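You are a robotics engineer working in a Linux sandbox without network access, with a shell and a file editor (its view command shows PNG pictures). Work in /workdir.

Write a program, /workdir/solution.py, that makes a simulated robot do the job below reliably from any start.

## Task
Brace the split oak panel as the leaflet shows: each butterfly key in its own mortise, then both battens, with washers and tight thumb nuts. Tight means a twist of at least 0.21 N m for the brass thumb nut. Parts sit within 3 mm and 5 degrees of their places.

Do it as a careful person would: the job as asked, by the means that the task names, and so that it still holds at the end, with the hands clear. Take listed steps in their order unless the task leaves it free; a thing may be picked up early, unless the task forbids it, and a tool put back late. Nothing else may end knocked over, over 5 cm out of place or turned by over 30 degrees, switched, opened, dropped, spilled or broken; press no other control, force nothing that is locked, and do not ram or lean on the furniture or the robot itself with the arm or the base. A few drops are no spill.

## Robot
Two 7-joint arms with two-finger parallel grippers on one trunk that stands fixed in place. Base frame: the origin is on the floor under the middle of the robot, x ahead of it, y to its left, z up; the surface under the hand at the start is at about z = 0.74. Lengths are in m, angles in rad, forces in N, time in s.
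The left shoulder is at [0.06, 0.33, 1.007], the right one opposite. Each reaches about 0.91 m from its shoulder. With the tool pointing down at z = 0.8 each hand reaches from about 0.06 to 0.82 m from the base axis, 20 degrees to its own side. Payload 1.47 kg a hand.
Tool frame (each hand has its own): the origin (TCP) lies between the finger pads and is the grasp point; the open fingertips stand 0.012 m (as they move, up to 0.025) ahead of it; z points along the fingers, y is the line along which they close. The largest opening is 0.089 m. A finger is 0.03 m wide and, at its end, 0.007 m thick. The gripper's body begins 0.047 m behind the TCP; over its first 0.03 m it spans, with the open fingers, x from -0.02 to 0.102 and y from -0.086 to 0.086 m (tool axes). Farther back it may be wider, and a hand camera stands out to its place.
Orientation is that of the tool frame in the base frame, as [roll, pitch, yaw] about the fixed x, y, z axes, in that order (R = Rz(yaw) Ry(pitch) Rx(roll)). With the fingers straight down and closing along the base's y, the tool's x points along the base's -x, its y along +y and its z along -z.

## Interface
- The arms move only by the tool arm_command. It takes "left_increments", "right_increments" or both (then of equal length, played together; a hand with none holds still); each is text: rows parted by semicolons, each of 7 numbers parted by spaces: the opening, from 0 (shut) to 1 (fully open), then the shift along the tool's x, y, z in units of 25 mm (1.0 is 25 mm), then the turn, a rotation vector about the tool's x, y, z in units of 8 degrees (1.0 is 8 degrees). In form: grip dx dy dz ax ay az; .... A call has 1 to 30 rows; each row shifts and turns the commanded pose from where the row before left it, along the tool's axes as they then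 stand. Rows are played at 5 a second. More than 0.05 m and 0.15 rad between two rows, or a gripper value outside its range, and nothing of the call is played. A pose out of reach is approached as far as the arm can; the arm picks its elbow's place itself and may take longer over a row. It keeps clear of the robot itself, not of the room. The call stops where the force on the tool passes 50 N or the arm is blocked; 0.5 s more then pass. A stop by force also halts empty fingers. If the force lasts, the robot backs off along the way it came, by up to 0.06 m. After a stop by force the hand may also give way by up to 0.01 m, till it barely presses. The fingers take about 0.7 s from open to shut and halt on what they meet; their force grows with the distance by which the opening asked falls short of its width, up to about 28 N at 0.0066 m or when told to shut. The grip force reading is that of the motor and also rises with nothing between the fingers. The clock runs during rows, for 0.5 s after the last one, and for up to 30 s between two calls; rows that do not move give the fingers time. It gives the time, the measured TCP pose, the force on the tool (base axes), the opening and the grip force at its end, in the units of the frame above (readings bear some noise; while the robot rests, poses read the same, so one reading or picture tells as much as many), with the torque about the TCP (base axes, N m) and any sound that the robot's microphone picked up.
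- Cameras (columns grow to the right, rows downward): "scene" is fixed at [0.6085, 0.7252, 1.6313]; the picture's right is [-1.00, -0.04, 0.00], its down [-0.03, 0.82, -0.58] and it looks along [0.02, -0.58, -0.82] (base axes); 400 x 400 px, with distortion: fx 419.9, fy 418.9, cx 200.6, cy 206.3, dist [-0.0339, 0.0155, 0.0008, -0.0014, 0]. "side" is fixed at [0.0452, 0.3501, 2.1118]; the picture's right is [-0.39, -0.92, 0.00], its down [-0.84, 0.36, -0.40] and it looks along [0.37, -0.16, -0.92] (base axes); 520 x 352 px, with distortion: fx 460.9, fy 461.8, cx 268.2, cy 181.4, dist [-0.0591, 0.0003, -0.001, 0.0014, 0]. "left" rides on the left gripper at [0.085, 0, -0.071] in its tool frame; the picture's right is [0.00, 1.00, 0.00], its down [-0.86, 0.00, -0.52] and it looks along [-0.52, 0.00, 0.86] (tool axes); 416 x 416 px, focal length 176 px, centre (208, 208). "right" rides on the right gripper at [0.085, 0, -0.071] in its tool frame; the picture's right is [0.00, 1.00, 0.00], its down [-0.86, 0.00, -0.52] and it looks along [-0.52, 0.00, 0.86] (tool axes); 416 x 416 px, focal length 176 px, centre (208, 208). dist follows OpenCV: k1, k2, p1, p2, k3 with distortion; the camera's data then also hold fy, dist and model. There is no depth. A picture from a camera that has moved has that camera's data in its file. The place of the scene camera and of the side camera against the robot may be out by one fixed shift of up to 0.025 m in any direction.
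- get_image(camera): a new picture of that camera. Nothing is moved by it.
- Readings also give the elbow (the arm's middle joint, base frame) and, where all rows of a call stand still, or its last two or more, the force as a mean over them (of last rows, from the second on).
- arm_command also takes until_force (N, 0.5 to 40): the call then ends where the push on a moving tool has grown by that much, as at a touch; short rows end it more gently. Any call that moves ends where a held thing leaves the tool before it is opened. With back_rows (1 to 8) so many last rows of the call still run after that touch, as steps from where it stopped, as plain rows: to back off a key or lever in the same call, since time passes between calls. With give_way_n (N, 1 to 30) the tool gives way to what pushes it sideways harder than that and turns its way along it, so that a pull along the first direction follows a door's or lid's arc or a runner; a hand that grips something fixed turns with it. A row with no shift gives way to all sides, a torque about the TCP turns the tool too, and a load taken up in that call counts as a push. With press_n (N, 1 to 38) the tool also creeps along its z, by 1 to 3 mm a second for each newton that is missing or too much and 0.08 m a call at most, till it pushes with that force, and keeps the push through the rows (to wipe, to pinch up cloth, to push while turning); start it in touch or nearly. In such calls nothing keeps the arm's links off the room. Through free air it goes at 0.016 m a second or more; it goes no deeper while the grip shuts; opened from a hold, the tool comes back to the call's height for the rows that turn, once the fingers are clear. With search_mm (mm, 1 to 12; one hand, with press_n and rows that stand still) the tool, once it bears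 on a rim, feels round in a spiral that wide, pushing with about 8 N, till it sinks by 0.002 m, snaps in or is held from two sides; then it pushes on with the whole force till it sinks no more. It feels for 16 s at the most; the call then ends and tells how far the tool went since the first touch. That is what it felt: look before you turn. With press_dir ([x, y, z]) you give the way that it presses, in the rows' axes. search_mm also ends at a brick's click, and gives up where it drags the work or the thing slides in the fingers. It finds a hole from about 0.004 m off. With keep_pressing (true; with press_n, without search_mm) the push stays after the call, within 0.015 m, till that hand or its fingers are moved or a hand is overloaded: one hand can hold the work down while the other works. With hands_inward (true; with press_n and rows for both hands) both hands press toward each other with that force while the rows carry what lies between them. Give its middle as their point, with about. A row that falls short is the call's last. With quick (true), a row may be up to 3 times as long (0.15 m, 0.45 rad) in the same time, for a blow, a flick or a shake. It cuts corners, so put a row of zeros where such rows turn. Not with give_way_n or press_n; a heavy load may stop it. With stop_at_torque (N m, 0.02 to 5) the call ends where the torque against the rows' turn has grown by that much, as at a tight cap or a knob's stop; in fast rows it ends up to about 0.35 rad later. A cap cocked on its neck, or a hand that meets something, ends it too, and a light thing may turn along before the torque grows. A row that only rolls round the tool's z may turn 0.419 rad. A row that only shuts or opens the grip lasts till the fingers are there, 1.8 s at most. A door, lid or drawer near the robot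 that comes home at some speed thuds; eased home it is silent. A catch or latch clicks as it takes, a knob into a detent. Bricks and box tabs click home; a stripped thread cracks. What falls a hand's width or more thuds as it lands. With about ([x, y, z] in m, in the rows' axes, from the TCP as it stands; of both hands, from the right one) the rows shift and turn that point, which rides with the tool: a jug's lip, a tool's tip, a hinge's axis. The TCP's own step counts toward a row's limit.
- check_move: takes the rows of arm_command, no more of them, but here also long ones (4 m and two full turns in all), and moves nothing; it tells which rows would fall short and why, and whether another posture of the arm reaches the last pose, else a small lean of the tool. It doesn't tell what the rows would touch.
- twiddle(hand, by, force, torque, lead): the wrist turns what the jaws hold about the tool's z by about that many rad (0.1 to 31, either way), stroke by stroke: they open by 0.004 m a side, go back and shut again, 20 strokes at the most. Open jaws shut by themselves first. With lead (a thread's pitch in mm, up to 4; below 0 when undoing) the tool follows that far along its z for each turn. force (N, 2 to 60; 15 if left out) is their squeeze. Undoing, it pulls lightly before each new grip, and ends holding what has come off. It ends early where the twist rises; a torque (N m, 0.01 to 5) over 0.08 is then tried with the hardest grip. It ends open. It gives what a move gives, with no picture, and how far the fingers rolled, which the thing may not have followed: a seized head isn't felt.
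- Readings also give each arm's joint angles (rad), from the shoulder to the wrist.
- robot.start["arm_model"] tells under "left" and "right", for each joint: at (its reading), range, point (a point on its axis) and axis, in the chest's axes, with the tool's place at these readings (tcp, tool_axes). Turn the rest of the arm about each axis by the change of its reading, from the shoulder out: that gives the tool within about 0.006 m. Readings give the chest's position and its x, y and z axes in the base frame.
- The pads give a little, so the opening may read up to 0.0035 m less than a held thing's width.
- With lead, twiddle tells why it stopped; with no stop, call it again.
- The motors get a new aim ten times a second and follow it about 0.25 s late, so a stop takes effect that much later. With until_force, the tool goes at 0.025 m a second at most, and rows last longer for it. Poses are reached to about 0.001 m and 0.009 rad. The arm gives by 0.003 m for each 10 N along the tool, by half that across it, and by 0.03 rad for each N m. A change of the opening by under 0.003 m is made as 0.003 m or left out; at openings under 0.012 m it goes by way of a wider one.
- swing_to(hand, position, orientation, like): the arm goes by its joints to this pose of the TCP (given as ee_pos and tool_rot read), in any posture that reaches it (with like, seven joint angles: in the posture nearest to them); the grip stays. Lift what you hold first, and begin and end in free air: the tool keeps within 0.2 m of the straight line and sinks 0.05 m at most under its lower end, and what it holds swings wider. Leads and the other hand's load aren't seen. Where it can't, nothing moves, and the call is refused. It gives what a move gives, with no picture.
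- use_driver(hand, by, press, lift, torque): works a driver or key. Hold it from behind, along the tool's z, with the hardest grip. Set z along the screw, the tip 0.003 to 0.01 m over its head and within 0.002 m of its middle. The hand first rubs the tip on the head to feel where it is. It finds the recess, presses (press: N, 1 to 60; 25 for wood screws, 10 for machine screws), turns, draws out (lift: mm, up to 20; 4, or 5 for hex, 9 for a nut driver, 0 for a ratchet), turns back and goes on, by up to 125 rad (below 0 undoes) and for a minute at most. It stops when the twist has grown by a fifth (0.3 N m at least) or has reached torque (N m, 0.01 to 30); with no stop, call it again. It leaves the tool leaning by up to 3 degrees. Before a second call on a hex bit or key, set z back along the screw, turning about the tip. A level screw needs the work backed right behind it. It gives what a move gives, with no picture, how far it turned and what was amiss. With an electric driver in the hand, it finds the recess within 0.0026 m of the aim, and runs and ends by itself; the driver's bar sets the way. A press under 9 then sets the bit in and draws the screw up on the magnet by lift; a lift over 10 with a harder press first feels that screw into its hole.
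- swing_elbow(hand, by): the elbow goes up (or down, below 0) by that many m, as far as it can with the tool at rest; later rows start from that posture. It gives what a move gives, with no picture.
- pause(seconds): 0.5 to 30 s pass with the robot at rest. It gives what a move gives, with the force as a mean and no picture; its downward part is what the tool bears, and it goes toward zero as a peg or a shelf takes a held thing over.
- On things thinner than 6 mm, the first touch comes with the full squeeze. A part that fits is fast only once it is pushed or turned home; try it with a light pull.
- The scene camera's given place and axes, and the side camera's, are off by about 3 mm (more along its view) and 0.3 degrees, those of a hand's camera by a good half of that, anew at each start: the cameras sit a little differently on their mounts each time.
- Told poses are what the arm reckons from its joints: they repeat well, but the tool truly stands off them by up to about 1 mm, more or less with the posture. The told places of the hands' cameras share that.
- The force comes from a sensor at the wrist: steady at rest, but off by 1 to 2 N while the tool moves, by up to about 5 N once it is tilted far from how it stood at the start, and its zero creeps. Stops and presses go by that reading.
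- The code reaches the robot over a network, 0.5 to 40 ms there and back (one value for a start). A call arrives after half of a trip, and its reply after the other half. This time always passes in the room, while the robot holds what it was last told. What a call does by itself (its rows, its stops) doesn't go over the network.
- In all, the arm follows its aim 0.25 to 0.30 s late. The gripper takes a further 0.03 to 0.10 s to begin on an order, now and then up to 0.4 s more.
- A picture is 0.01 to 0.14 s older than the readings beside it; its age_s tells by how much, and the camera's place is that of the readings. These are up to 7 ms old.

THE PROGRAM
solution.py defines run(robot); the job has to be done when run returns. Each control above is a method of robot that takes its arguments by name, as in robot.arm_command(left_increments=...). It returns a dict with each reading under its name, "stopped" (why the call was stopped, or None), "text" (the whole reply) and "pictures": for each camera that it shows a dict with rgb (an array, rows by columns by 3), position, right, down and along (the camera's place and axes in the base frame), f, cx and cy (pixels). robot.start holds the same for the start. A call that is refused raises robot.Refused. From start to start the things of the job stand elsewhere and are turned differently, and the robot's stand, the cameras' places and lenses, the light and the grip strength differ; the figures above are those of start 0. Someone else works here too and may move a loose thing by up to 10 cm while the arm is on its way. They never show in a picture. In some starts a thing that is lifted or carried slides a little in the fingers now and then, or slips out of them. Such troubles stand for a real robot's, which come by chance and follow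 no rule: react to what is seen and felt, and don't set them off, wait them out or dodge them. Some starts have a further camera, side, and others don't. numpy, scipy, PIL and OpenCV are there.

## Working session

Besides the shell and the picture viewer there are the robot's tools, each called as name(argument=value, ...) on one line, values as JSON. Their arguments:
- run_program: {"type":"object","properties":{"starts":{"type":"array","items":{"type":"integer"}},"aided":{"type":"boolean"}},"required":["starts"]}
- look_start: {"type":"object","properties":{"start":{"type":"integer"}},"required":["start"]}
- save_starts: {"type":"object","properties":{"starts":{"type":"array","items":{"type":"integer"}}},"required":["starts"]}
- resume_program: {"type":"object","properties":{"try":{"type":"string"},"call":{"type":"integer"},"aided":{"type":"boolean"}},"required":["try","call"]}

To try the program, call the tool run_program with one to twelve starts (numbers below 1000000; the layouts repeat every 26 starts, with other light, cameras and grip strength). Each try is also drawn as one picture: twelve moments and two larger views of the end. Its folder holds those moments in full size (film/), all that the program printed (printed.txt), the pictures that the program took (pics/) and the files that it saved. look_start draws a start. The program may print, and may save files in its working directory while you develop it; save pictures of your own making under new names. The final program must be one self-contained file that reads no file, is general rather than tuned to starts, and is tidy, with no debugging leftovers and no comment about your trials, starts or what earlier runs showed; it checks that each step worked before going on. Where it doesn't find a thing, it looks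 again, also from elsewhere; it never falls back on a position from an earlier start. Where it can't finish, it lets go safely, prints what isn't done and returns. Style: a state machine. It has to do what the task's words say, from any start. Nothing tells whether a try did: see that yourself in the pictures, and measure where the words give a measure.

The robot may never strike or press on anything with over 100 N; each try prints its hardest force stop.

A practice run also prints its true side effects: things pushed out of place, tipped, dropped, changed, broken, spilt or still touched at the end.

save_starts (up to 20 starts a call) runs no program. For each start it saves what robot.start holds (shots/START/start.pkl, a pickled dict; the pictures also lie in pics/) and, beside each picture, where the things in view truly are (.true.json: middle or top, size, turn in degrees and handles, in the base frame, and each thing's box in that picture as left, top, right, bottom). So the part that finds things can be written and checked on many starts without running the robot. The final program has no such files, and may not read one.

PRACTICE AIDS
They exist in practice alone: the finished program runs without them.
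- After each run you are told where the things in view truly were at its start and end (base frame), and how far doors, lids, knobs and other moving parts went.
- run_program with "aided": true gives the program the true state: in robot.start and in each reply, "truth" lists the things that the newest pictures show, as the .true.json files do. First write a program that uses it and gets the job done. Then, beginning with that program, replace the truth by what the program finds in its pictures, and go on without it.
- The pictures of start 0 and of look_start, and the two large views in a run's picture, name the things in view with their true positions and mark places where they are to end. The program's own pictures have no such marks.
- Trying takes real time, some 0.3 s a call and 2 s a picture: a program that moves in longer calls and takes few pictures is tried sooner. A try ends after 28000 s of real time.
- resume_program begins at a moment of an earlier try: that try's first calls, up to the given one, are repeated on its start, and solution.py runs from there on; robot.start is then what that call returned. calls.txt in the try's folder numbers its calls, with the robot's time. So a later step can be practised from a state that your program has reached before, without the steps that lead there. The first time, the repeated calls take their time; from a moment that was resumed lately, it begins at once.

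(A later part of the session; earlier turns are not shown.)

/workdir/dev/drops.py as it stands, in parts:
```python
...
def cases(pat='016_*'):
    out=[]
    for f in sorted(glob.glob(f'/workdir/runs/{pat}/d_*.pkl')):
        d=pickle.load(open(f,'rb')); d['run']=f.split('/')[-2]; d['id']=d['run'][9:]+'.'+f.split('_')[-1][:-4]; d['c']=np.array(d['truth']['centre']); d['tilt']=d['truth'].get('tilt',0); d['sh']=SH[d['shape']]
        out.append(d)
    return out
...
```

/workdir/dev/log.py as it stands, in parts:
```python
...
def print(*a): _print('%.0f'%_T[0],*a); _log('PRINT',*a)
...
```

```bash
cd /workdir; cat src/g_job.py; cat dev/log.py dev/build.sh
```

```text
# --------------------------------------------------------------------------- the job

class State(Enum):
    LOCATE = auto()
    CALIBRATE = auto()
    SURVEY = auto()
    CHOOSE = auto()
    PICK = auto()
    SET_DOWN = auto()
    FIT = auto()
    THREAD = auto()
    TIGHTEN = auto()
    CHECK = auto()
    RECOVER = auto()
    FINISH = auto()
    DONE = auto()


FAMILIES = ((KEYS, 0.002), ((BATTEN,), 0.003), ((WASHER,), 0.002), ((NUT,), 0.002))     # with the cell to search by
LIKELY = 0.45               # the least score of a part that counts as found
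SURVEY_SPOTS = {"left": ((0.15, -0.08), (0.15, 0.10), (0.22, 0.29), (0.04, 0.30), (-0.18, 0.28), (-0.19, 0.0)),
                "right": ((0.21, -0.28), (0.03, -0.29), (-0.18, -0.24))}     # from the panel's middle
MAX_SETBACKS = 6
STROKE, MAX_STROKES = 4.5, 14
TWIST = 0.27


class Job:
    def __init__(self, robot):
        self.robot = robot
        readings = dict(robot.start)
        self.hands = {name: Hand(robot, name, readings) for name in SIDE}
        self.hand = None            # the hand at work; the other waits at its side
        self.panel = self.leaflet = None
        self.bare = np.zeros((WORK_AREA.rows, WORK_AREA.columns), np.float32)
        self.loose = []
        self.steps = leaflet_steps()
        self.part = self.place = self.grip = None
        self.setbacks = self.surveys = 0

    def run(self, state=State.LOCATE):
        while state is not State.DONE:
            try:
                state = getattr(self, state.name.lower())()
            except Setback as setback:
                print(f"{state.name.lower()}: {setback}")
                self.setbacks += 1
                state = (State.DONE if state is State.FINISH else
                         State.FINISH if self.setbacks > MAX_SETBACKS else State.RECOVER)

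    # ----------------------------------------------------------------------- what is known

    @property
    def places(self):
        return [place for step in self.steps for place in step]

    @property
    def fitted(self):
        return [Part(place.shape, self.panel @ place.seat) for place in self.places if place.done]

    @property
    def open_mortises(self):
        return [place.shape for place in self.steps[0] if not place.done]

    @property
    def next_places(self):
        """The open places of the leaflet's first unfinished step."""
        for step in self.steps:
            if not all(place.done for place in step):
                return [place for place in step if not place.done]
        return []

    def missing(self, shape):
        return (sum(place.shape is shape and not place.done for place in self.places)
                - sum(part.shape is shape for part in self.loose))

    def relief(self, but=None):
        parts = [part for part in self.loose if part is not but] + self.fitted
        return Relief(self.panel, self.leaflet, parts, self.bare)

    def table_only(self, view):
        bodies = [panel_corners(self.panel), panel_corners(self.panel, CRADLE_MARGIN)[4:]]
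        bodies += [solid(part) for part in self.fitted]
        return view.without(bodies + ([] if self.leaflet is None else [leaflet_corners(self.leaflet)]))

    # ----------------------------------------------------------------------- moving about

    def travel(self, goal, opening=None):
        width = self.hand.opening if opening is None else opening
        self.hand.go(*self.relief().route(self.hand, goal, width), opening=opening)
        self.hand.raise_elbow()
        self.hand.check_hold()

    def park(self):
        name = self.hand.name
        self.travel(tool_pose(SHOULDER[name] + [0.30, SIDE[name] * 0.21, 0.04], math.pi), MAX_OPENING)

    def use(self, name):
        """Send the other hand to its side and work with this one."""
        if self.hand is not self.hands[name]:
            self.hand = self.hand or self.hands["left" if name == "right" else "right"]
            self.park()
            self.hand = self.hands[name]

    def look_down(self, spot, height):
        self.travel(overhead(self.hand.name, spot, height), MAX_OPENING)
        return self.hand.look()

    # ----------------------------------------------------------------------- getting one's bearings

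    def locate(self):
        views = [View(self.robot.start["pictures"][name], hand.tool, hand.opening) for name, hand in self.hands.items()]
        self.panel = next((panel for panel in map(find_panel, views) if panel is not None), None)
        if self.panel is None:
            return State.FINISH
        self.leaflet = find_leaflet(views, self.panel)
        return State.CALIBRATE

    def calibrate(self):
        for name in ("right", "left"):
            self.use(name)
            away = self.panel[:2, 3] - SHOULDER[name][:2]
            spot = SHOULDER[name][:2] + unit(away) * min(np.linalg.norm(away), 0.62)
            views = []
            for turn in (-1.3, 0.0, 1.3):
                self.travel(tool_pose((*spot, self.panel[2, 3] + 0.15), bearing(name, spot) + math.pi + turn), MAX_OPENING)
                views.append(self.hand.look())
            views.append(self.look_down(spot, 0.25))
            result = calibrate(views, self.panel, self.open_mortises)
            if result is None:
                raise Setback(f"the {name} camera's pictures of the panel do not agree")
            self.hand.mount, self.panel = result
        return State.SURVEY

    def survey(self):
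        views = []
        aside = 0.04 * min(self.surveys, 1) * np.array([-abs(math.cos(self.surveys)), math.sin(2.0 * self.surveys)])
        for name in sorted(SIDE, key=lambda name: name != self.hand.name):
            self.use(name)
            views += [self.look_down(self.panel[:2, 3] + spot + aside, 0.26) for spot in SURVEY_SPOTS[name]]
        self.surveys += 1
        leaflet = find_leaflet(views, self.panel)
        self.leaflet = self.leaflet if leaflet is None else leaflet
        views = [self.table_only(view) for view in views]
        self.bare = bare_table(views, self.panel, WORK_AREA)
        self.loose = []
        self.take_stock(views, self.panel[:2, 3] + [0.03, 0.0], 0.39, 0.48)
        return State.CHOOSE

    def take_stock(self, views, centre, half_x, half_y):
        """Add the parts that these views show to the loose ones, as far as any are missing."""
        found = [part for shapes, cell in FAMILIES if any(self.missing(shape) > 0 for shape in shapes)
                 for part in match(views, shapes, Grid.around(centre, half_x, half_y, cell))]
        taken = list(self.loose)
        for part in sorted(found, key=lambda part: -part.score):
            if part.score < LIKELY or any(overlap(part, other) for other in taken):
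                continue
            taken.append(part)
            around = at_height(circle(0.06) + part.position, TABLE_Z)
            ours = not part.shape.round or np.mean(WORK_AREA.values(self.bare, around)) > 0.25
            if ours and self.missing(part.shape) > 0:
                self.loose.append(part)

    # ----------------------------------------------------------------------- fetching a part

    def plan_grip(self, part, names=tuple(SIDE)):
        places = [place for place in self.next_places if place.shape is part.shape]
        return best_grip(part, self.relief(but=part), places, self.panel, names)

    def choose(self):
        if not self.next_places:
            return State.FINISH
        wanted = {place.shape for place in self.next_places}
        options = [(self.plan_grip(part), part) for part in self.loose if part.shape in wanted]
        options = [(grip, part) for grip, part in options if grip]
        if not options:
            raise Setback("no part for the next step is to be seen within reach")
        self.grip, self.part = min(options, key=lambda option: option[0].cost + 0.3 * (option[0].hand != self.hand.name))
        return State.PICK

    def sighting(self, view, part):
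        """The part as this view shows it near where it was last seen, or None."""
        half = part.shape.length / 2 + 0.025
        grid = Grid.around(part.position, half, half, 0.002 if part.shape is BATTEN else 0.001)
        found = match([self.table_only(view)], (part.shape,), grid)
        return next((other for other in found if np.linalg.norm(other.position - part.position) < 0.015), None)

    def pick(self):
        self.use(self.grip.hand)
        hand, part = self.hand, self.part
        seen = self.sighting(self.look_down(part.position, 0.19), part)
        if seen is None or seen.score < LIKELY:
            print(f"the {part.shape.name} is no longer where it was; looking round for it")
            self.loose.remove(part)
            views = [self.look_down(part.position + [back, 0.0], 0.28) for back in (-0.09, 0.0)]
            self.take_stock([self.table_only(view) for view in views], part.position, 0.22, 0.22)
            return State.SURVEY if self.missing(part.shape) > 0 else State.CHOOSE
        part.frame = seen.frame
        grip = self.grip = self.plan_grip(part, (hand.name,))
        if grip is None:
            raise Setback(f"there is no room to grip the {part.shape.name}")
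        tool = part.frame @ grip.hold.tool(grip.tilt, grip.roll)
        self.travel(raised(tool, HOVER), grip.opening)
        self.sighting(hand.look(), part)
        hand.settle(raised(tool, part.shape.height), within=0.0006, tries=2)
        if hand.feel(tool[2, 3] - hand.tool[2, 3], 4.0):
            if hand.tool[2, 3] > tool[2, 3] + 0.003:
                raise Setback(f"the fingers met something on their way down round the {part.shape.name}")
            hand.go(raised(hand.tool, 0.001))
        hand.open_to(0.0)
        self.loose.remove(part)
        if abs(hand.opening - grip.hold.width) > 0.004:
            raise Setback(f"the fingers closed to {hand.opening * 1000:.0f} mm, which is not the {part.shape.name}")
        held = np.linalg.inv(grip.hold.tool(grip.tilt))
        if grip.roll == 0:
            held[[0, 2], 3] = (np.linalg.inv(hand.tool) @ part.frame)[[0, 2], 3]
        hand.held, hand.held_width = Part(part.shape, held), hand.opening
        hand.feel(0.012, 12.0)
        self.place = grip.place
        return State.FIT if grip.place else State.SET_DOWN

    def set_down(self):
        """Put the part that is held on the bare table, where it can be picked up with an upright tool."""
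        hand, held, relief = self.hand, self.hand.held, self.relief()
        spots = relief.free_spots(held.shape.length / 2 + (0.01 if held.shape is BATTEN else 0.035))
        spots = [spot for spot in spots if 0.3 < np.linalg.norm(spot[:2] - SHOULDER["left"][:2]) < 0.66]
        spots.sort(key=lambda spot: np.linalg.norm(spot - hand.tool[:3, 3]) + np.linalg.norm(spot - self.panel[:3, 3]))
        options = []
        for spot in spots:
            frames = [flat(*spot, yaw) for yaw in np.radians(np.arange(0, 360, 30))]
            cost, frame = best_landing(hand.name, held.shape, held.frame, frames, relief, hand.held_width + 2 * RELEASE)
            if frame is not None:
                onward = self.plan_grip(Part(held.shape, frame))
                options.append((cost + (onward.cost if onward else 9.0) + 0.02 * len(options), frame))
                if len(options) >= 8:
                    break
        if not options:
            raise Setback(f"there is no free spot for the {held.shape.name}")
        frame = min(options, key=lambda option: option[0])[1]
        self.travel(raised(frame @ np.linalg.inv(held.frame), 0.018))
        hand.feel(-0.026, 3.0)
        self.loose.append(Part(held.shape, frame))
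        self.let_go()
        return State.CHOOSE

    def let_go(self):
        hand = self.hand
        hand.held = None
        hand.open_to(hand.opening + RELEASE)
        hand.go(raised(hand.tool, 0.035))

    # ----------------------------------------------------------------------- fitting it

    def measure_hold(self, views):
        """Fit the held part's frame to its edges in the pictures. Flat pads leave it only a slide or a swing."""
        held = self.hand.held
        closing = np.abs(held.frame[1, :3])
        shifts, turns = np.array([0.002, 0.002, 0.0005]) * (1 - 0.85 * closing), 0.004 + 0.016 * closing
        fit = fit_pose(views, part_edges(held.shape), held.frame, (*shifts, *turns), (5, 3, 2), in_hand=True)
        if fit.match < 0.5:
            raise Setback(f"the {held.shape.name} has shifted in the fingers")
        held.frame = fit.frame

    def measure_panel(self, views):
        """The panel's frame as the arm reckons it in this posture."""
        held = self.hand.held
        views = [view.without([solid(part, 0.002) for part in self.fitted + [Part(held.shape, view.tool @ held.frame)]])
                 for view in views]
        fit = fit_pose(views, panel_edges(self.open_mortises), self.panel,
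                       (0.002, 0.002, 0.001, 0.002, 0.002, 0.01), (5, 3, 2), faint=0.6)
        if fit.match < 0.6:
            raise Setback("the panel is not where it was")
        self.panel = flat(*fit.frame[:3, 3], heading(fit.frame))

    def fit(self):
        hand, place, held = self.hand, self.place, self.hand.held
        _, frame = best_landing(hand.name, place.shape, held.frame, same_ways(place.shape, self.panel @ place.seat),
                                self.relief(), hand.held_width + RELEASE)
        if frame is None:
            return State.SET_DOWN
        seat = np.linalg.inv(self.panel) @ frame

        def over_seat(height):
            return raised(self.panel @ seat @ np.linalg.inv(held.frame), height)

        def height():
            return hand.tool[2, 3] - over_seat(0.0)[2, 3]

        self.travel(over_seat(place.entry + 0.035))
        views = [hand.look()]
        hand.go(over_seat(place.entry + 0.012))
        views.append(hand.look())
        self.measure_hold(views[:1])
        self.measure_panel(views)
        hand.settle(over_seat(place.entry + 0.003))
        for _ in range(3):
            hand.feel(place.slide - height() - 0.003, 4.0, shift=0.003)
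            if height() < place.slide + 0.0025:
                break
            hand.press(10.0, search_mm=3)
        hand.press(10.0)
        hand.check_hold()
        if height() > place.slide + 0.002:
            raise Setback(f"the {place.name} stops {(height() - place.slide) * 1000:.0f} mm short")
        if place.shape is NUT:
            return State.THREAD
        self.let_go()
        return State.CHECK

    def round_nut(self, height, turn):
        """Stand the open fingers upright round a nut that is this high over its seat, the wrist turned so far."""
        hand = self.hand
        x, y, z = (self.panel @ self.place.seat)[:3, 3]
        hand.open_to(NUT.width + RELEASE)
        hand.roll(hand.turn - turn)
        hand.settle(tool_pose((x, y, z + height + 0.004 + fingertip(NUT.width)), yaw_and_lean(hand.tool)[0]),
                    within=0.0006, tries=1)

    def thread(self):
        """Run the nut down its stud, stroke by stroke under a light push, till it begins to bind."""
        hand = self.hand
        hand.held = None
        for stroke in range(MAX_STROKES):
            self.round_nut(max(self.place.slide - stroke * STROKE / (2 * math.pi) * THREAD_PITCH_MM / 1000, 0.0), STROKE / 2)
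            hand.open_to(0.0)
            if abs(hand.opening - NUT.width) > 0.003:
                raise Setback(f"the {self.place.name} is not between the fingers")
            if hand.roll(STROKE, press_n=4.0, stop_at_torque=0.1):
                return State.TIGHTEN
        raise Setback(f"the {self.place.name} does not take its thread")

    def tighten(self):
        hand = self.hand
        for _ in range(3):
            self.round_nut(0.0, 0.0)
            reply = hand.call("twiddle", hand=hand.name, by=3.0, force=25, torque=TWIST, lead=THREAD_PITCH_MM)
            if "rose to the torque" in (reply["stopped"] or ""):
                break
        self.round_nut(0.0, 0.0)
        hand.call("twiddle", hand=hand.name, by=0.5, force=25, torque=TWIST, lead=THREAD_PITCH_MM)
        self.let_go()
        return State.CHECK

    def check(self):
        place = self.place
        views = [self.hand.look(), self.look_down((self.panel @ place.seat)[:2, 3], 0.20)]
        fit = fit_pose(views, part_edges(place.shape), self.panel @ place.seat, (0.003,) * 3 + (0.05,) * 3, (5, 3, 2))
        place.done = True
        return State.CHOOSE

    # ----------------------------------------------------------------------- setbacks and the end

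    def recover(self):
        hand = self.hand
        if hand.held and abs(hand.opening - hand.held_width) < 0.003:
            hand.feel(0.045, 20.0)
            return State.SET_DOWN
        self.let_go()
        return State.SURVEY

    def finish(self):
        for place in self.places:
            if not place.done:
                print(f"not done: the {place.name}")
        if self.hand:
            if self.hand.held:
                self.let_go()
            self.park()
        return State.DONE


def run(robot):
    Job(robot).run()
import pickle as _pickle, sys as _sys, re as _re
np.set_printoptions(precision=1,suppress=True,linewidth=200)
_count=[0]; _L=open('log.txt','w'); _T=[0.0]; _TRUTH={}; _N=[0]
def _log(*a): _L.write('%6.1f #%d '%(_T[0],_N[0])+' '.join(str(x) for x in a)+'\n'); _L.flush()
_print=print
def print(*a): _print('%.0f'%_T[0],*a); _log('PRINT',*a)
def _six(A,B):
    d=np.linalg.inv(A)@B; return np.r_[d[:3,3],Rotation.from_matrix(d[:3,:3]).as_rotvec()]*1000
_look=Hand.look
def _logged_look(self):
    v=_look(self)
    f=_sys._getframe(1); tag=f.f_code.co_name
    if tag=='look_down': tag=f.f_back.f_code.co_name.strip('<>')+'D'
    J=_JOB[0]
    _pickle.dump(dict(png=cv2.imencode('.png',v.rgb.astype(np.uint8))[1],f=v.focal,cx=208.,cy=208.,tool=v.tool,opening=v.opening,mount=v.mount,hand=self.name,t=self.readings['t'],truth=self.readings.get('truth'),
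        panel=J and J.panel,leaflet=J and J.leaflet,held=self.held and (self.held.shape.name,self.held.frame),place=J and J.place and J.place.name,done=J and [p.name for p in J.places if p.done],part=J and J.part and (J.part.shape.name,J.part.frame)),open('v_%03d_%s_%s.pkl'%(_count[0],self.name[0],tag),'wb'))
    _log('  look',_count[0],tag); v.number=_count[0]; _count[0]+=1
    return v
Hand.look=_logged_look
_call=Hand.call
def _logged_call(self,control,**k):
    j0=self.read('joint angles'); p0=self.tool
    r=_call(self,control,**k); _N[0]+=1; _T[0]=self.readings['t']
    if control.startswith('swing'): _log('    SWING',self.name[0],control,np.round(j0,2).tolist(),'->',np.round(self.read('joint angles'),2).tolist(),'tool moved',_six(p0,self.tool),r['stopped']); return r
    if control!='get_image':
        opt={a:b for a,b in k.items() if 'increments' not in a and a not in('press_dir','hand')}
        short=_re.findall(r'fell short[^\n]*|[^\n]*(?:first touch|sound|rolled|search)[^\n]*',r['text'])
        if opt or r['stopped'] or short or _sys._getframe(2).f_code.co_name=='open_to':
            _log('   ',self.name[0],control[:7],opt,'pos',self.tool[:3,3]*1000,'w %.1f'%(self.opening*1000),'F',self.read('ft_force'),'Tz %.3f'%self.read('wrist_torque')[2],'yaw %.3f'%yaw_and_lean(self.tool)[0],'j7 %.2f'%self.turn,'STOP '+r['stopped'][:70] if r['stopped'] else '',[s[:160] for s in short] or '')
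    return r
Hand.call=_logged_call
_fit_pose=fit_pose
def fit_pose(views,edges,frame,*a,**k):
    r=_fit_pose(views,edges,frame,*a,**k); _log('  fit',_sys._getframe(1).f_code.co_name,_six(frame,r.frame),'match %.2f seen %.2f'%(r.match,r.seen)); return r
def _parts(tr): return [(t['name'].split()[-1][:3]+t['name'][0],*[round(c*1000) for c in t['centre']],t['yaw'],t.get('tilt')) for t in tr or [] if any(k in t['name'] for k in('key','batten','washer','thumb'))]
_recover=Job.recover
def _seen_recover(self):
    h=self.hand
    if h and h.held:
        at=(h.tool@h.held.frame)[:3,3]*1000; v=h.look(); kind=h.held.shape.name.split()[-1][:3]
        _log('  TRUTH held at',at,sorted([p for p in _parts(h.readings.get('truth')) if p[0][:3]==kind],key=lambda p:np.linalg.norm(p[1:3]-at[:2]))[:2])
    return _recover(self)
Job.recover=_seen_recover
_JOB=[None]
def _dump(J,name):
    P=lambda p: p and (p.shape.name,p.frame)
    _pickle.dump(dict(state=name,panel=J.panel,leaflet=J.leaflet,bare=cv2.imencode('.png',(J.bare*255).astype(np.uint8))[1],loose=[P(p) for p in J.loose],done=[p.done for p in J.places],hand=J.hand and J.hand.name,
        hands={n:(h.mount,P(h.held),h.held_width,h.grip) for n,h in J.hands.items()},part=P(J.part),place=J.place and J.place.name,readings={k:v for k,v in J.hands['left'].readings.items() if k.startswith(('left_','right_'))}),open('s_%04d_%s.pkl'%(_N[0],name),'wb'))
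def _wrap(name):
    f=getattr(Job,name)
    def g(self,*a,**k):
        _JOB[0]=self
        if name in('recover','thread','choose'): _dump(self,name)
        _log(name.upper(),self.hand and self.hand.name,self.place.name if name in('fit','tighten','check') else '')
        r=f(self,*a,**k)
        if name=='survey': _log('  loose',[(p.shape.name[:7],*np.round(p.position,3).tolist(),round(float(p.score),2)) for p in self.loose])
        if name=='calibrate': _log('  panel',self.panel[:3,3]*1000)
        if name in('pick',) and self.grip: G=self.grip; _log('  grip',self.part.shape.name,self.part.position*1000,G.hand,'tilt',G.tilt,'roll',G.roll,'w %.0f'%(G.hold.width*1000),'cost %.2f'%G.cost,G.place and G.place.name)
        return r
    setattr(Job,name,g)
for _s in State:
    if _s is not State.DONE: _wrap(_s.name.lower())
_sighting=Job.sighting
def _logged_sighting(self,view,part):
    r=_sighting(self,view,part); _log('  sight',part.shape.name,r and ('%.2f'%r.score,(r.position-part.position)*1000)); return r
Job.sighting=_logged_sighting
_settle=Hand.settle
def _logged_settle(self,goal,**k):
    _settle(self,goal,**k); _log('  settled',(self.tool[:3,3]-goal[:3,3])*1000,_six(goal,self.tool)[3:],'goal',goal[:3,3]*1000)
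Hand.settle=_logged_settle
#!/bin/bash
# build.sh [extra files...] : concatenates src into solution.py (and dev/sol.py for offline tests)
cd /workdir; python3 - "$@" <<'P'
import glob,sys
s='\n\n'.join(open(f).read().strip('\n')+'\n' for f in sorted(glob.glob('src/*.py')))
open('dev/sol.py','w').write(s)
for f in sys.argv[1:]: s+='\n\n'+open(f).read()
open('solution.py','w').write(s)
compile(s,'solution.py','exec')
P
```

```bash
cd /workdir; cat dev/util.py dev/drops.py dev/t_hunt.py dev/x_drop.py dev/resume.py dev/t_detect.py dev/t_plan.py
```

```text
import pickle, json, numpy as np, cv2
def start(n): return pickle.load(open(f'/workdir/shots/{n}/start.pkl','rb'))
def truth(n):
    out={}
    import glob
    for f in glob.glob(f'/workdir/shots/{n}/pics/*.true.json'):
        for t in json.load(open(f))['things']:
            out[(t['name'],tuple(t['centre']))]=t
    return list(out.values())
def save(name,rgb): cv2.imwrite('/workdir/v/'+name,cv2.cvtColor(rgb,cv2.COLOR_RGB2BGR))
def up(im,k): return cv2.resize(im,None,fx=k,fy=k,interpolation=cv2.INTER_CUBIC)
def sheet(ims,cols):
    h=max(i.shape[0] for i in ims); w=max(i.shape[1] for i in ims)
    rows=(len(ims)+cols-1)//cols
    o=np.zeros((rows*h,cols*w,3),np.uint8)
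    for k,i in enumerate(ims):
        if i.ndim==2: i=np.dstack([i]*3)
        o[k//cols*h:k//cols*h+i.shape[0],k%cols*w:k%cols*w+i.shape[1]]=i
    return o
import glob
def pics(run,pat='*'):
    return [pickle.load(open(f,'rb')) for f in sorted(glob.glob(f'/workdir/runs/{run}*/pic_{pat}.pkl'))]
def proj(p,X):
    d=np.asarray(X,float)-p['position']
    z=d@p['along']; x=d@p['right']/z; y=d@p['down']/z
    if 'dist' in p:
        k1,k2,p1,p2,k3=p['dist']; r2=x*x+y*y; k=1+k1*r2+k2*r2*r2+k3*r2**3
        x,y=x*k+2*p1*x*y+p2*(r2+2*x*x), y*k+p1*(r2+2*y*y)+2*p2*x*y
    return np.stack([p['cx']-.5+p['f']*x,p['cy']-.5+p.get('fy',p['f'])*y],-1)
def ortho(p,x0,x1,y0,y1,z,res):
    xs=np.arange(x0,x1,res); ys=np.arange(y0,y1,res)
    X=np.stack(np.meshgrid(xs,ys,[z],indexing='ij'),-1)[:,:,0]
    uv=proj(p,X).astype(np.float32)
    return cv2.remap(p['rgb'],uv[...,0],uv[...,1],cv2.INTER_CUBIC)
def mkview(S,p,h=None,L=None):
    L=L or p['last']; h=h or p.get('cam','left')
    T=np.eye(4); T[:3,:3]=S.Rotation.from_euler('xyz',L[h+'_tool_rot']).as_matrix(); T[:3,3]=L[h+'_ee_pos']
    return S.View(p,T,L[h+'_grip_width'])
PANEL={0:(.614,.125),1:(.564,.075),3:(.564,.175),10:(.564,.175),12:(.564,.175),6:(.564,.225),11:(.564,.225),13:(.564,.225),4:(.564,.025),5:(.564,.025),7:(.564,.025),14:(.564,.025),25:(.564,.025)}
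def panel_xy(n): return PANEL.get(n%26,(.564,.125))
def views(S,run,pat='*'):
    out=[]
    for f in sorted(glob.glob(f'/workdir/runs/{run}/v_{pat}.pkl')):
        p=pickle.load(open(f,'rb'))
        v=S.View(dict(rgb=cv2.imdecode(p['png'],1),f=p['f'],cx=p['cx'],cy=p['cy']),p['tool'],p['opening'],p['mount'])
        v.hand=p['hand']; v.t=p['t']; v.truth=p['truth']; v.file=f.split('/')[-1]; v.extra=p
        out.append(v)
    return out
def u8(x): return np.clip(x,0,255).astype(np.uint8)
def tparts(S,n):
    import math
    names={'extra large butterfly key':S.KEYS[0],'medium butterfly key':S.KEYS[1],'large butterfly key':S.KEYS[2],'small butterfly key':S.KEYS[3],'pale batten':S.BATTEN,'thick white washer':S.WASHER,'brass thumb nut':S.NUT}
    out=[]
    for t in (truth(n%26) if isinstance(n,int) else n):
        if t['name'] in names:
            c=t['centre']; sh=names[t['name']]
            if any(s is sh and np.hypot(*(f[:2,3]-c[:2]))<.004 for s,f in out): continue
            out.append((sh,S.flat(c[0],c[1],c[2]-sh.height/2,math.radians(t['yaw']+90))))
    return out
import sys,glob,pickle; sys.path.insert(0,'/workdir/dev')
import sol as S, numpy as np, cv2
from util import *
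np.set_printoptions(precision=1,suppress=True,linewidth=200)
SH={s.name:s for s in (*S.KEYS,S.BATTEN,S.WASHER,S.NUT)}
def cases(pat='016_*'):
    out=[]
    for f in sorted(glob.glob(f'/workdir/runs/{pat}/d_*.pkl')):
        d=pickle.load(open(f,'rb')); d['run']=f.split('/')[-2]; d['id']=d['run'][9:]+'.'+f.split('_')[-1][:-4]; d['c']=np.array(d['truth']['centre']); d['tilt']=d['truth'].get('tilt',0); d['sh']=SH[d['shape']]
        out.append(d)
    return out
def cviews(d): return [views(S,d['run'],'%03d_*'%k)[0] for k in range(d['first'],d['first']+8)]
def crop(v,c,half=0.04,size=160,im=None):
    dist=np.linalg.norm(v.camera[:3,3]-c); r=half*v.focal/dist; x,y=v.project(c)
    M=np.float32([[size/2/r,0,size/2-x*size/2/r],[0,size/2/r,size/2-y*size/2/r]])
    return cv2.warpAffine(u8(v.rgb if im is None else im),M,(size,size),flags=cv2.INTER_CUBIC),M
if __name__=='__main__':
    C=cases(); print(len(C)); ims=[]
    for d in C:
        if min(d['tilt'],180-d['tilt'])>5:
            vs=cviews(d); print(d['id'],d['shape'],d['tilt'],end='; ')
            for v in (vs[2],vs[4],vs[5]):
                im=crop(v,d['c'],0.11 if d['sh'] is S.BATTEN else 0.05,140)[0]; ims.append(im)
            cv2.putText(ims[-3],d['id'],(2,12),0,0.45,(255,255,255))
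    save('a.png',sheet(ims,9))
from drops import *
import time
_c={}
def setup(run):
    if run not in _c:
        cal=views(S,run,'00[0-7]_*'); sv=views(S,run,'0[01]*_surveyD')[:9]; panel=sv[0].extra['panel']
        pts=S.apply(panel,S.Grid.around((0,0),0.09,0.16,0.005).points(0.0).reshape(-1,3))
        cast={h:np.median(np.vstack([v.sample(v.tint,v.project(pts))[v.sees(pts)] for v in cal if v.hand==h]),axis=0) for h in S.SIDE}
        P=S.Palette(); parts=[S.Part(s,f) for s,f in tparts(S,int(run.split('start')[1]))]
        for v in sv: v.cast=cast[v.hand]; P.learn(v.without([S.panel_corners(panel)]),parts)
        _c[run]=cast,P
    return _c[run]
def scene(d):
    cast,P=setup(d['run']); vs=cviews(d)
    for v in vs: v.cast=cast[v.hand]
    places=[p for st in S.leaflet_steps() for p in st]
    known=[S.Part(SH[n],f) for n,f in d['others']]+[S.Part(p.shape,d['panel']@p.seat) for p,dn in zip(places,d['done']) if dn]
    R=S.Relief(d['panel'],vs[0].extra['leaflet'],known,None)
    hide=[S.solid(p,0.001) for p in known if p.shape.kind==d['sh'].kind]
    return [v.without(hide) for v in vs],P,R
def errs(d,p):
    c=S.apply(p.frame,np.array([0,0,p.shape.height/2])); t=np.degrees(np.arccos(p.frame[2,2])); T=d['tilt']
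    if p.shape is not S.NUT: t,T=min(t,180-t),min(T,180-T)
    return (c-d['c'])*1000,t-T
def draw(v,p,im,M):
    e=S.part_edges(p.shape); q=v.project(S.apply(p.frame,e.points[~e.creases]))@M[:,:2].T+M[:,2]
    for x,y in q: cv2.circle(im,(int(x*4),int(y*4)),1,(0,255,255),-1,shift=2)
if __name__=='__main__':
    ims=[]
    for d in cases():
        if len(sys.argv)>1 and d['id'] not in sys.argv[1:]: continue
        vs,P,R=scene(d); t0=time.time()
        Z=S.Silhouettes(vs[1:6],d['sh'],P); half=0.025+d['sh'].length/4
        sp=Z.spots(R,S.Grid.around(d['aim'],half,half,0.002))
        res=[]
        for s in sp[:2]: q=Z.search(s,R); res.append((q.score,len(res),q,Z.found))
        _,_,p,found=max(res); e,dt=errs(d,p); t1=time.time()-t0
        bad=np.linalg.norm(e)>2.5 or abs(dt)>6
        print('%-5s %-7s %3d  sc %.2f'%(d['id'],d['shape'][:7],d['tilt'],p.score),e,'%.0f'%dt,' '.join('%s%d:m%.2f/s%.2f'%('L' if f[4] else '',np.degrees(np.arccos(np.clip(f[1].frame[2,2],-1,1))),f[2],f[3]) for f in found),'%.1fs'%t1,'BAD' if bad else '')
        if bad or len(sys.argv)>1:
            for v in (vs[2],vs[4],vs[5]):
                im,M=crop(v,d['c'],0.11 if d['sh'] is S.BATTEN else 0.05,200); draw(v,p,im,M); ims.append(im)
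            cv2.putText(ims[-3],d['id'],(2,12),0,0.45,(255,255,255))
    if ims: save('a.png',sheet(ims,6))
import random as _random
def _drop_on_way(J,goal,rng):
    h=J.hand; steps=h.steps_through(J.relief().route(h,goal,h.opening))
    k=max(1,round(len(steps)*(rng.uniform(0.55,0.97) if rng.random()<0.8 else rng.uniform(0.2,0.6))))
    k=min(k,len(steps)-1); w=(h.held_width+0.004)/MAX_OPENING
    rows=[[0 if i<k else w,*np.divide(s[:3],ROW_SHIFT),*np.divide(s[3:],ROW_TURN)] for i,s in enumerate(steps[:k+3])]
    for f in range(0,len(rows),30):
        h.call('arm_command',**{h.name+'_increments':';'.join(' '.join('%.5f'%v for v in r) for r in rows[f:f+30])})
    h.grip=w
def run(robot):
    J=Job(robot); _JOB[0]=J
    seed=int(abs(sum(robot.start['left_ee_pos']))*1e4); rng=_random.Random(seed); mode=seed%2
    J.locate(); J.calibrate(); J.survey()
    if mode:
        state=State.CHOOSE
        while not all(p.done for p in J.steps[1]):
            try: state=getattr(J,state.name.lower())()
            except Setback as e:
                print(e); J.setbacks+=1; state=State.RECOVER
                if J.setbacks>3: return
    todo=[p for p in J.loose if p.shape.round==bool(mode)]; rng.shuffle(todo); n=0
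    for part in todo:
        try:
            places=[p for p in J.places if p.shape is part.shape]
            J.part=part; J.grip=J.plan_grip(part)
            if not J.grip: continue
            keep=Job.next_places; Job.next_places=property(lambda s:places)
            J.grip=J.plan_grip(part); st=J.pick(); Job.next_places=keep
            h=J.hand
            if not h.held: continue
            place=J.place or rng.choice(places)
            _,frame=best_landing(h.name,place.shape,h.held.frame,same_ways(place.shape,J.panel@place.seat),J.relief(),h.held_width+RELEASE)
            if frame is None: frame=flat(*(J.panel@place.seat)[:3,3],heading(h.tool@h.held.frame))
            goal=raised(frame@np.linalg.inv(h.held.frame),place.entry+0.035)
            old=[t['centre'] for t in robot.start['truth']]
            _drop_on_way(J,goal,rng)
            at=(h.tool@h.held.frame)[:3,3]; h.held=None
            h.go(raised(h.tool,0.02))
            first=_count[0]
            J.look_down(at[:2],0.26)
            kind=part.shape.name.split()[-1]; size=part.shape.name.split()[0][0] if kind=='key' else ''
            T=[t for t in h.readings['truth'] if t['name'].split()[-1]==kind and t['name'].startswith(size) and all(np.linalg.norm(np.array(t['centre'][:2])-q.position)>0.006 for q in J.loose if q.shape is part.shape)]
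            if not T: print('lost',part.shape.name,at); continue
            t=min(T,key=lambda t:np.linalg.norm(t['centre'][:2]-at[:2])); c=np.array(t['centre'])
            print('DROP',part.shape.name,np.round(at,3).tolist(),t['centre'],t['yaw'],t.get('tilt'))
            others=[(q.shape.name,q.frame) for q in J.loose]
            J.loose.append(Part(part.shape,flat(c[0],c[1],c[2]-part.shape.height/2,math.radians(t['yaw']+90))))
            aim=c[:2]+[rng.gauss(0,.006),rng.gauss(0,.006)]
            away=aim-SHOULDER[h.name][:2]; spot=SHOULDER[h.name][:2]+unit(away)*min(np.linalg.norm(away),0.60)
            for turn in (-2.2,-0.75,0.75,2.2):
                J.travel(tool_pose((*spot,0.85+0.05*(part.shape is BATTEN)),bearing(h.name,spot)+math.pi+turn),MAX_OPENING); h.look()
            J.look_down(aim,0.19)
            spots=sorted(((np.linalg.norm(J.panel[:2,3]+s-at[:2]),nm,s) for nm in SIDE for s in SURVEY_SPOTS[nm] if nm==h.name))[:2]
            for _,nm,s in spots: J.look_down(J.panel[:2,3]+s,0.26)
            _pickle.dump(dict(shape=part.shape.name,at=at,truth=t,first=first,others=others,done=[p.done for p in J.places],panel=J.panel,aim=aim),open('d_%d.pkl'%n,'wb')); n+=1
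        except Setback as e:
            print('setback',e)
            try: J.let_go()
            except Setback: pass
#!/usr/bin/env python3
# resume.py RUN CALL [STATE] [extra.py]: builds solution.py that takes up the job from a state dump
import sys,glob,base64,subprocess,zlib
run,call=sys.argv[1],int(sys.argv[2])
f=sorted(glob.glob(f'/workdir/runs/{run}/s_{call:04d}_*.pkl'))[-1]
state=sys.argv[3] if len(sys.argv)>3 else ''
blob=base64.b64encode(zlib.compress(open(f,'rb').read())).decode()
open('/workdir/dev/_resume.py','w').write(f'''
import base64 as _b64, zlib as _zl
def restored(robot):
    D=_pickle.loads(_zl.decompress(_b64.b64decode("{blob}")))
    shapes={{s.name:s for s in (*KEYS,BATTEN,WASHER,NUT)}}
    P=lambda p: p and Part(shapes[p[0]],p[1],0.9)
    for k,v in D['readings'].items(): robot.start.setdefault(k,v)
    J=Job(robot); _JOB[0]=J; _N[0]={call}
    J.panel,J.leaflet,J.bare=D['panel'],D['leaflet'],cv2.imdecode(D['bare'],0).astype(np.float32)/255
    J.loose=[P(p) for p in D['loose']]
    for p,d in zip(J.places,D['done']): p.done=d
    for n,(m,h,w,g) in D['hands'].items(): H=J.hands[n]; H.mount,H.held,H.held_width,H.grip=m,P(h),w,g
    J.hand=J.hands[D['hand']]; J.part=P(D['part']); J.place=next((p for p in J.places if p.name==D['place']),None)
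    return J,State[("{state}" or D['state']).upper()]
def run(robot):
    J,s=restored(robot); J.run(s)
''')
subprocess.run(['/workdir/dev/build.sh','dev/log.py','dev/_resume.py',*sys.argv[4:]],check=True)
print(f)
import sys,time; sys.path.insert(0,'/workdir/dev')
from util import *; import sol as S, glob
def survey(n,pat='*survey'):
    run=glob.glob(f'/workdir/runs/01[01]_start{n}')[0].split('/')[-1] if n>8 else f'009_start{n}'
    px,py=panel_xy(n); V=views(S,run,pat if n>8 else '*')
    for v in V:
        v.hide(S.box_corners((px-.113,px+.113),(py-.183,py+.183),(.74,.745)))
        v.hide(S.box_corners((px-.1,px+.1),(py-.17,py+.17),(.74,.77)))
    return V
if __name__=='__main__':
  for n in map(int,sys.argv[1:]):
    V=survey(n); px,py=panel_xy(n); T=tparts(S,n); t0=time.time(); line=f'{n}:'
    for shapes,cell in ((S.KEYS,.002),((S.BATTEN,),.003),((S.WASHER,),.002),((S.NUT,),.002)):
        F=S.match(V,shapes,S.Grid.around((px+.04,py),.36,.46,cell))
        good=[];bad=[]
        for p in F:
            m=[(sh,f) for sh,f in T if sh.kind==p.shape.kind and np.hypot(*(f[:2,3]-p.position))<.008]
            if m and m[0][0] is p.shape: good.append(p.score)
            else: bad.append('%.2f%s(%.2f,%.2f)'%(p.score,'!SIZE' if m else '',p.position[0]-px,p.position[1]-py))
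        line+=f' | {shapes[0].kind[0]} {len(good)} min {min(good+[9]):.2f} bad {bad[:1]}'
    print(line,'%.1fs'%(time.time()-t0),flush=True)
import sys,time; sys.path.insert(0,'/workdir/dev')
from t_detect import *
import collections
ims=[]; tot=collections.Counter()
for n in map(int,sys.argv[1:]):
    V=survey(n); px,py=panel_xy(n); panel=S.flat(px,py,.77)
    st=start(n); L=S.find_leaflet([mkview(S,st['pictures'][h],h,st) for h in ('left','right')]+V,panel)
    for v in V: v.hide(S.leaflet_corners(L))
    bare=S.bare_table(V,panel,S.WORK_AREA)
    P=[S.Part(sh,f) for sh,f in tparts(S,n)]; fitted=[]; line=f'{n}:'; t0=time.time()
    if len(ims)<6:
        R=S.Relief(panel,L,P,bare); ims.append(u8(np.dstack([bare*200,bare*200,(R.heights-.74)*6000]))[::-1,::-1])
    for step in S.leaflet_steps():
        while any(not p.done for p in step):
            opts=[]
            for part in P:
                pl=[p for p in step if not p.done and p.shape is part.shape]
                if pl:
                    R=S.Relief(panel,L,[q for q in P if q is not part]+fitted,bare)
                    g=S.best_grip(part,R,pl,panel); opts.append((g.cost if g else 99,part,g,pl))
            c,part,g,pl=min(opts,key=lambda o:o[0])
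            place=g.place if g and g.place else pl[0]; place.done=True; P.remove(part); fitted.append(S.Part(part.shape,panel@place.seat))
            tot['none' if not g else 'direct' if g.place else 'stage']+=1
            if not g or c>1.75 or (g.place and c>.7): line+=f' {part.shape.kind}{np.round(part.position,2)}'+(f'{g.hand[0]} t{g.tilt} r{g.roll} o{(g.opening-g.hold.width)*1000:.0f} c{c:.2f} {"D" if g.place else "S"}' if g else 'NONE')
    print(line,'%.0fs'%(time.time()-t0),flush=True)
print(tot); save('a.png',sheet(ims,2))
```

```bash
cd /workdir/dev; ./build.sh dev/log.py; python3 t_hunt.py 2>&1 | cut -c1-170
```

```text
10.0  medium    0  sc 0.52 [-0.1 -0.3  0.1] 0 L0:m0.79/s0.66 0:m0.80/s0.67 179:m0.80/s0.65 0.9s 
10.1  extra l  30  sc 0.56 [-0.3  0.2  1. ] -2 28:m0.84/s0.66 151:m0.84/s0.65 1.1s 
10.2  large k   0  sc 0.50 [ 0.4 -0.4  0.2] 0 L0:m0.82/s0.61 3:m0.84/s0.61 176:m0.85/s0.59 1.0s 
10.3  small k  90  sc 0.47 [0.7 0.7 1.9] -10 L0:m0.48/s0.47 L89:m0.66/s0.54 100:m0.66/s0.63 79:m0.74/s0.64 1.7s BAD
10.4  batten    0  sc 0.45 [-0.8 -0.7  1.1] 0 L0:m0.79/s0.57 179:m0.80/s0.58 0:m0.80/s0.57 1.1s 
10.5  batten  148  sc 0.50 [-0.4 -0.7  0.5] 2 34:m0.86/s0.58 145:m0.86/s0.58 1.0s 
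11.0  batten  180  sc 0.30 [-30.   -0.8   0. ] 0 L0:m0.64/s0.47 49:m0.54/s0.58 130:m0.53/s0.54 1.2s BAD
11.1  large k 180  sc 0.41 [-0.4  0.2 -0.5] 0 L0:m0.70/s0.58 L90:m0.41/s0.47 0:m0.70/s0.58 179:m0.70/s0.57 1.2s 
11.2  medium    0  sc 0.47 [-0.1  0.3 -0.4] 0 L0:m0.78/s0.60 0:m0.77/s0.60 179:m0.77/s0.59 0.9s 
11.3  small k 103  sc 0.50 [-0.3 -0.2 -0.7] -1 76:m0.74/s0.67 103:m0.75/s0.67 0.8s 
11.4  extra l  90  sc 0.58 [-0.6  0.4  0.7] -0 L90:m0.79/s0.74 88:m0.75/s0.75 91:m0.75/s0.75 1.1s 
12.0  batten    0  sc 0.53 [ 0.4 -0.8  1.4] 0 L0:m0.61/s0.49 0:m0.83/s0.64 179:m0.83/s0.64 1.0s 
12.1  large k   0  sc 0.42 [-0.   0.6 -0.2] 0 L0:m0.74/s0.56 1:m0.76/s0.55 178:m0.77/s0.54 1.2s 
12.2  medium    0  sc 0.44 [ 0.1  0.4 -0.8] 0 L0:m0.76/s0.58 L90:m0.46/s0.46 1:m0.74/s0.59 178:m0.74/s0.57 1.1s 
12.3  small k 180  sc 0.67 [-0.6  0.4 -0.2] 0 L0:m0.86/s0.79 L90:m0.53/s0.55 0:m0.87/s0.79 178:m0.88/s0.78 0.9s 
12.4  batten  180  sc 0.35 [-29.3  -0.2  -0.1] 0 L0:m0.70/s0.50 50:m0.52/s0.58 129:m0.52/s0.54 1.1s BAD
13.0  washer    0  sc 0.65 [-0.5 -0.9  0.1] 0 L0:m0.84/s0.77 179:m0.84/s0.77 0:m0.84/s0.77 0.8s 
15.0  small k   0  sc 0.43 [-0.1  0.1 -0.5] 0 L0:m0.77/s0.56 0:m0.77/s0.56 179:m0.77/s0.54 1.0s 
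15.1  extra l  40  sc 0.58 [-0.6 -0.4  0.5] 1 40:m0.78/s0.74 139:m0.79/s0.73 1.1s 
15.2  batten    0  sc 0.40 [-0.6 -0.9  0. ] 1 L0:m0.60/s0.45 178:m0.71/s0.56 1:m0.71/s0.56 1.1s 
15.3  large k   0  sc 0.43 [-0.3 -0.1 -0.4] 0 L0:m0.74/s0.59 1:m0.77/s0.59 178:m0.77/s0.58 1.1s 
15.4  medium  150  sc 0.47 [-0.  -0.5 -0.8] -1 L0:m0.34/s0.44 L90:m0.42/s0.48 28:m0.83/s0.56 151:m0.83/s0.56 1.1s 
15.5  batten    0  sc 0.33 [28.9  3.5  0.7] 0 L0:m0.61/s0.54 8:m0.53/s0.64 171:m0.57/s0.64 1.1s BAD
3.0   medium   90  sc 0.47 [-0.7 -0.5 -0.2] -0 L89:m0.75/s0.62 86:m0.70/s0.61 93:m0.70/s0.61 1.0s 
3.1   large k  25  sc 0.47 [ 0.1 -0.1 -0.3] -2 L0:m0.38/s0.50 23:m0.79/s0.59 156:m0.79/s0.58 1.1s 
3.2   extra l  11  sc 0.50 [ 0.6 -0.6  2.3] -0 L0:m0.69/s0.58 10:m0.79/s0.63 169:m0.78/s0.62 1.2s 
3.3   batten    0  sc 0.35 [30.2  0.2  2.3] 0 L0:m0.69/s0.51 122:m0.54/s0.49 57:m0.54/s0.49 1.1s BAD
3.4   small k   0  sc 0.54 [-0.4 -0.8  1.9] 0 L0:m0.78/s0.69 0:m0.79/s0.68 179:m0.79/s0.66 0.9s 
3.5   batten   90  sc 0.24 [ 20.8 -11.9  -0.4] -0 L90:m0.53/s0.46 90:m0.52/s0.43 89:m0.50/s0.42 1.9s BAD
4.0   washer    0  sc 0.44 [0.2 1.  1.1] 0 L0:m0.88/s0.49 L89:m0.28/s0.42 178:m0.85/s0.49 1:m0.85/s0.49 1.5s 
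4.1   thumb n   0  sc 0.51 [-0.3 -0.9 -0.2] 0 L0:m0.72/s0.72 L179:m0.53/s0.72 176:m0.56/s0.73 4:m0.71/s0.72 1.0s 
4.2   thumb n   0  sc 0.39 [-0.5 -0.6  1.6] 5 5:m0.64/s0.61 173:m0.48/s0.60 0.8s 
4.3   thumb n   0  sc 0.39 [-0.1  0.4  0.9] 3 3:m0.71/s0.55 172:m0.53/s0.54 0.9s 
4.4   washer    0  sc 0.62 [-0.2 -0.  -0.5] 0 L0:m0.80/s0.77 179:m0.80/s0.76 0:m0.80/s0.77 1.4s 
4.5   washer    0  sc 0.55 [-1.   0.1 -0.4] 0 L0:m0.75/s0.73 28:m0.56/s0.78 151:m0.56/s0.78 0.8s 
5.0   thumb n 180  sc 0.55 [-0.4  0.5  0.4] -0 L0:m0.72/s0.74 L179:m0.76/s0.72 4:m0.73/s0.73 179:m0.74/s0.71 1.1s 
5.1   washer    0  sc 0.55 [0.8 0.3 0.5] 0 L0:m0.74/s0.74 27:m0.54/s0.77 152:m0.53/s0.77 0.8s 
5.2   washer    0  sc 0.61 [-0.9 -0.   0.1] 0 L0:m0.81/s0.75 2:m0.79/s0.76 177:m0.79/s0.75 0.8s 
5.3   thumb n  55  sc 0.42 [ 0.3 -0.2 -0.7] 2 L0:m0.51/s0.56 56:m0.58/s0.73 141:m0.34/s0.57 1.0s 
5.4   thumb n   0  sc 0.45 [-0.7  0.3  1. ] 6 L179:m0.56/s0.65 6:m0.70/s0.65 175:m0.53/s0.65 0.9s BAD
5.5   washer    0  sc 0.53 [ 0. -0.  1.] 0 L0:m0.85/s0.63 176:m0.86/s0.62 3:m0.87/s0.63 0.7s 
5.6   washer    0  sc 0.63 [0.2 0.4 0.3] 0 L0:m0.77/s0.82 0:m0.77/s0.82 179:m0.77/s0.82 0.7s 
5.7   thumb n  32  sc 0.61 [ 0.8 -0.6  0.2] 3 34:m0.77/s0.79 151:m0.47/s0.75 1.7s 
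6.0   batten   90  sc 0.33 [-24.2  -0.3   0. ] -0 L89:m0.70/s0.47 83:m0.54/s0.55 96:m0.54/s0.55 1.1s BAD
6.1   batten    0  sc 0.26 [-29.8   1.3   1.4] 0 L0:m0.58/s0.45 50:m0.58/s0.59 129:m0.58/s0.56 1.1s BAD
6.2   small k  90  sc 0.51 [ 0.6 -0.3  0.6] -2 L0:m0.45/s0.50 L90:m0.73/s0.63 92:m0.80/s0.63 88:m0.80/s0.63 1.9s 
6.3   medium   46  sc 0.55 [ 0.7 -1.3  0.9] -0 134:m0.84/s0.65 45:m0.84/s0.65 2.0s 
6.4   extra l   0  sc 0.53 [-0.7  0.   0.2] 0 L0:m0.75/s0.71 1:m0.70/s0.71 178:m0.71/s0.69 1.2s 
7.0   washer    0  sc 0.49 [-0.  -0.1 -0.6] 0 L0:m0.68/s0.71 3:m0.65/s0.72 176:m0.65/s0.71 1.4s 
8.0   medium   90  sc 0.52 [0.5 0.6 0. ] -0 L90:m0.80/s0.66 88:m0.79/s0.67 90:m0.79/s0.66 0.9s 
8.1   batten    0  sc 0.32 [-29.7  -1.4   1.4] 0 L0:m0.63/s0.51 L89:m0.43/s0.35 51:m0.47/s0.49 128:m0.46/s0.47 1.4s BAD
8.2   large k 158  sc 0.49 [ 0.4  0.2 -0.2] -1 158:m0.75/s0.64 21:m0.76/s0.65 2.1s 
8.3   batten    0  sc 0.37 [-29.    1.1   0.2] 0 L0:m0.78/s0.47 64:m0.48/s0.53 115:m0.47/s0.52 1.2s BAD
8.4   small k 180  sc 0.59 [ 1.7 -1.4 -0.8] 0 L0:m0.83/s0.71 L89:m0.55/s0.64 0:m0.83/s0.70 179:m0.83/s0.70 1.0s 
8.5   extra l  28  sc 0.56 [ 0.2  0.4 -0.5] -0 152:m0.81/s0.68 27:m0.80/s0.69 1.1s 
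```

```bash
cd /workdir/dev; python3 - <<'P'
from drops import *
for d in cases():
    if d['sh'] is S.BATTEN: print(d['id'],d['truth'])
P
python3 t_hunt.py 11.0 3.3 8.3 6.0
```

```text
10.4 {'name': 'pale batten', 'centre': [0.564, 0.091, 0.779], 'size': [0.026, 0.19, 0.018], 'yaw': 90.0, 'tilt': 0, 'foot_top_z': [0.77, 0.788]}
10.5 {'name': 'pale batten', 'centre': [0.526, 0.062, 0.786], 'size': [0.026, 0.19, 0.018], 'yaw': -90.0, 'tilt': 148, 'foot_top_z': [0.769, 0.803]}
11.0 {'name': 'pale batten', 'centre': [0.543, 0.343, 0.779], 'size': [0.026, 0.19, 0.018], 'yaw': 92.0, 'tilt': 180, 'foot_top_z': [0.77, 0.788]}
12.0 {'name': 'pale batten', 'centre': [0.554, -0.031, 0.749], 'size': [0.026, 0.19, 0.018], 'yaw': 92.0, 'tilt': 0, 'foot_top_z': [0.74, 0.758]}
12.4 {'name': 'pale batten', 'centre': [0.567, 0.112, 0.779], 'size': [0.026, 0.19, 0.018], 'yaw': 91.0, 'tilt': 180, 'foot_top_z': [0.77, 0.788]}
15.2 {'name': 'pale batten', 'centre': [0.516, 0.276, 0.779], 'size': [0.026, 0.19, 0.018], 'yaw': -93.0, 'tilt': 0, 'foot_top_z': [0.77, 0.788]}
15.5 {'name': 'pale batten', 'centre': [0.602, -0.089, 0.749], 'size': [0.026, 0.19, 0.018], 'yaw': -82.0, 'tilt': 0, 'foot_top_z': [0.74, 0.758]}
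3.3 {'name': 'pale batten', 'centre': [0.557, 0.06, 0.779], 'size': [0.026, 0.19, 0.018], 'yaw': -89.0, 'tilt': 0, 'foot_top_z': [0.77, 0.788]}
3.5 {'name': 'pale batten', 'centre': [0.547, 0.286, 0.783], 'size': [0.026, 0.19, 0.018], 'yaw': -129.0, 'tilt': 90, 'foot_top_z': [0.77, 0.796]}
6.0 {'name': 'pale batten', 'centre': [0.566, 0.291, 0.783], 'size': [0.026, 0.19, 0.018], 'yaw': -92.0, 'tilt': 90, 'foot_top_z': [0.77, 0.796]}
6.1 {'name': 'pale batten', 'centre': [0.53, 0.229, 0.779], 'size': [0.026, 0.19, 0.018], 'yaw': 88.0, 'tilt': 0, 'foot_top_z': [0.77, 0.788]}
8.1 {'name': 'pale batten', 'centre': [0.551, 0.238, 0.779], 'size': [0.026, 0.19, 0.018], 'yaw': -87.0, 'tilt': 0, 'foot_top_z': [0.77, 0.788]}
8.3 {'name': 'pale batten', 'centre': [0.537, 0.004, 0.779], 'size': [0.026, 0.19, 0.018], 'yaw': -92.0, 'tilt': 0, 'foot_top_z': [0.77, 0.788]}
11.0  batten  180  sc 0.30 [-30.   -0.8   0. ] 0 L0:m0.64/s0.47 49:m0.54/s0.58 130:m0.53/s0.54 1.0s BAD
3.3   batten    0  sc 0.35 [30.2  0.2  2.3] 0 L0:m0.69/s0.51 122:m0.54/s0.49 57:m0.54/s0.49 1.1s BAD
6.0   batten   90  sc 0.33 [-24.2  -0.3   0. ] -0 L89:m0.70/s0.47 83:m0.54/s0.55 96:m0.54/s0.55 1.1s BAD
8.3   batten    0  sc 0.37 [-29.    1.1   0.2] 0 L0:m0.78/s0.47 64:m0.48/s0.53 115:m0.47/s0.52 1.1s BAD
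```

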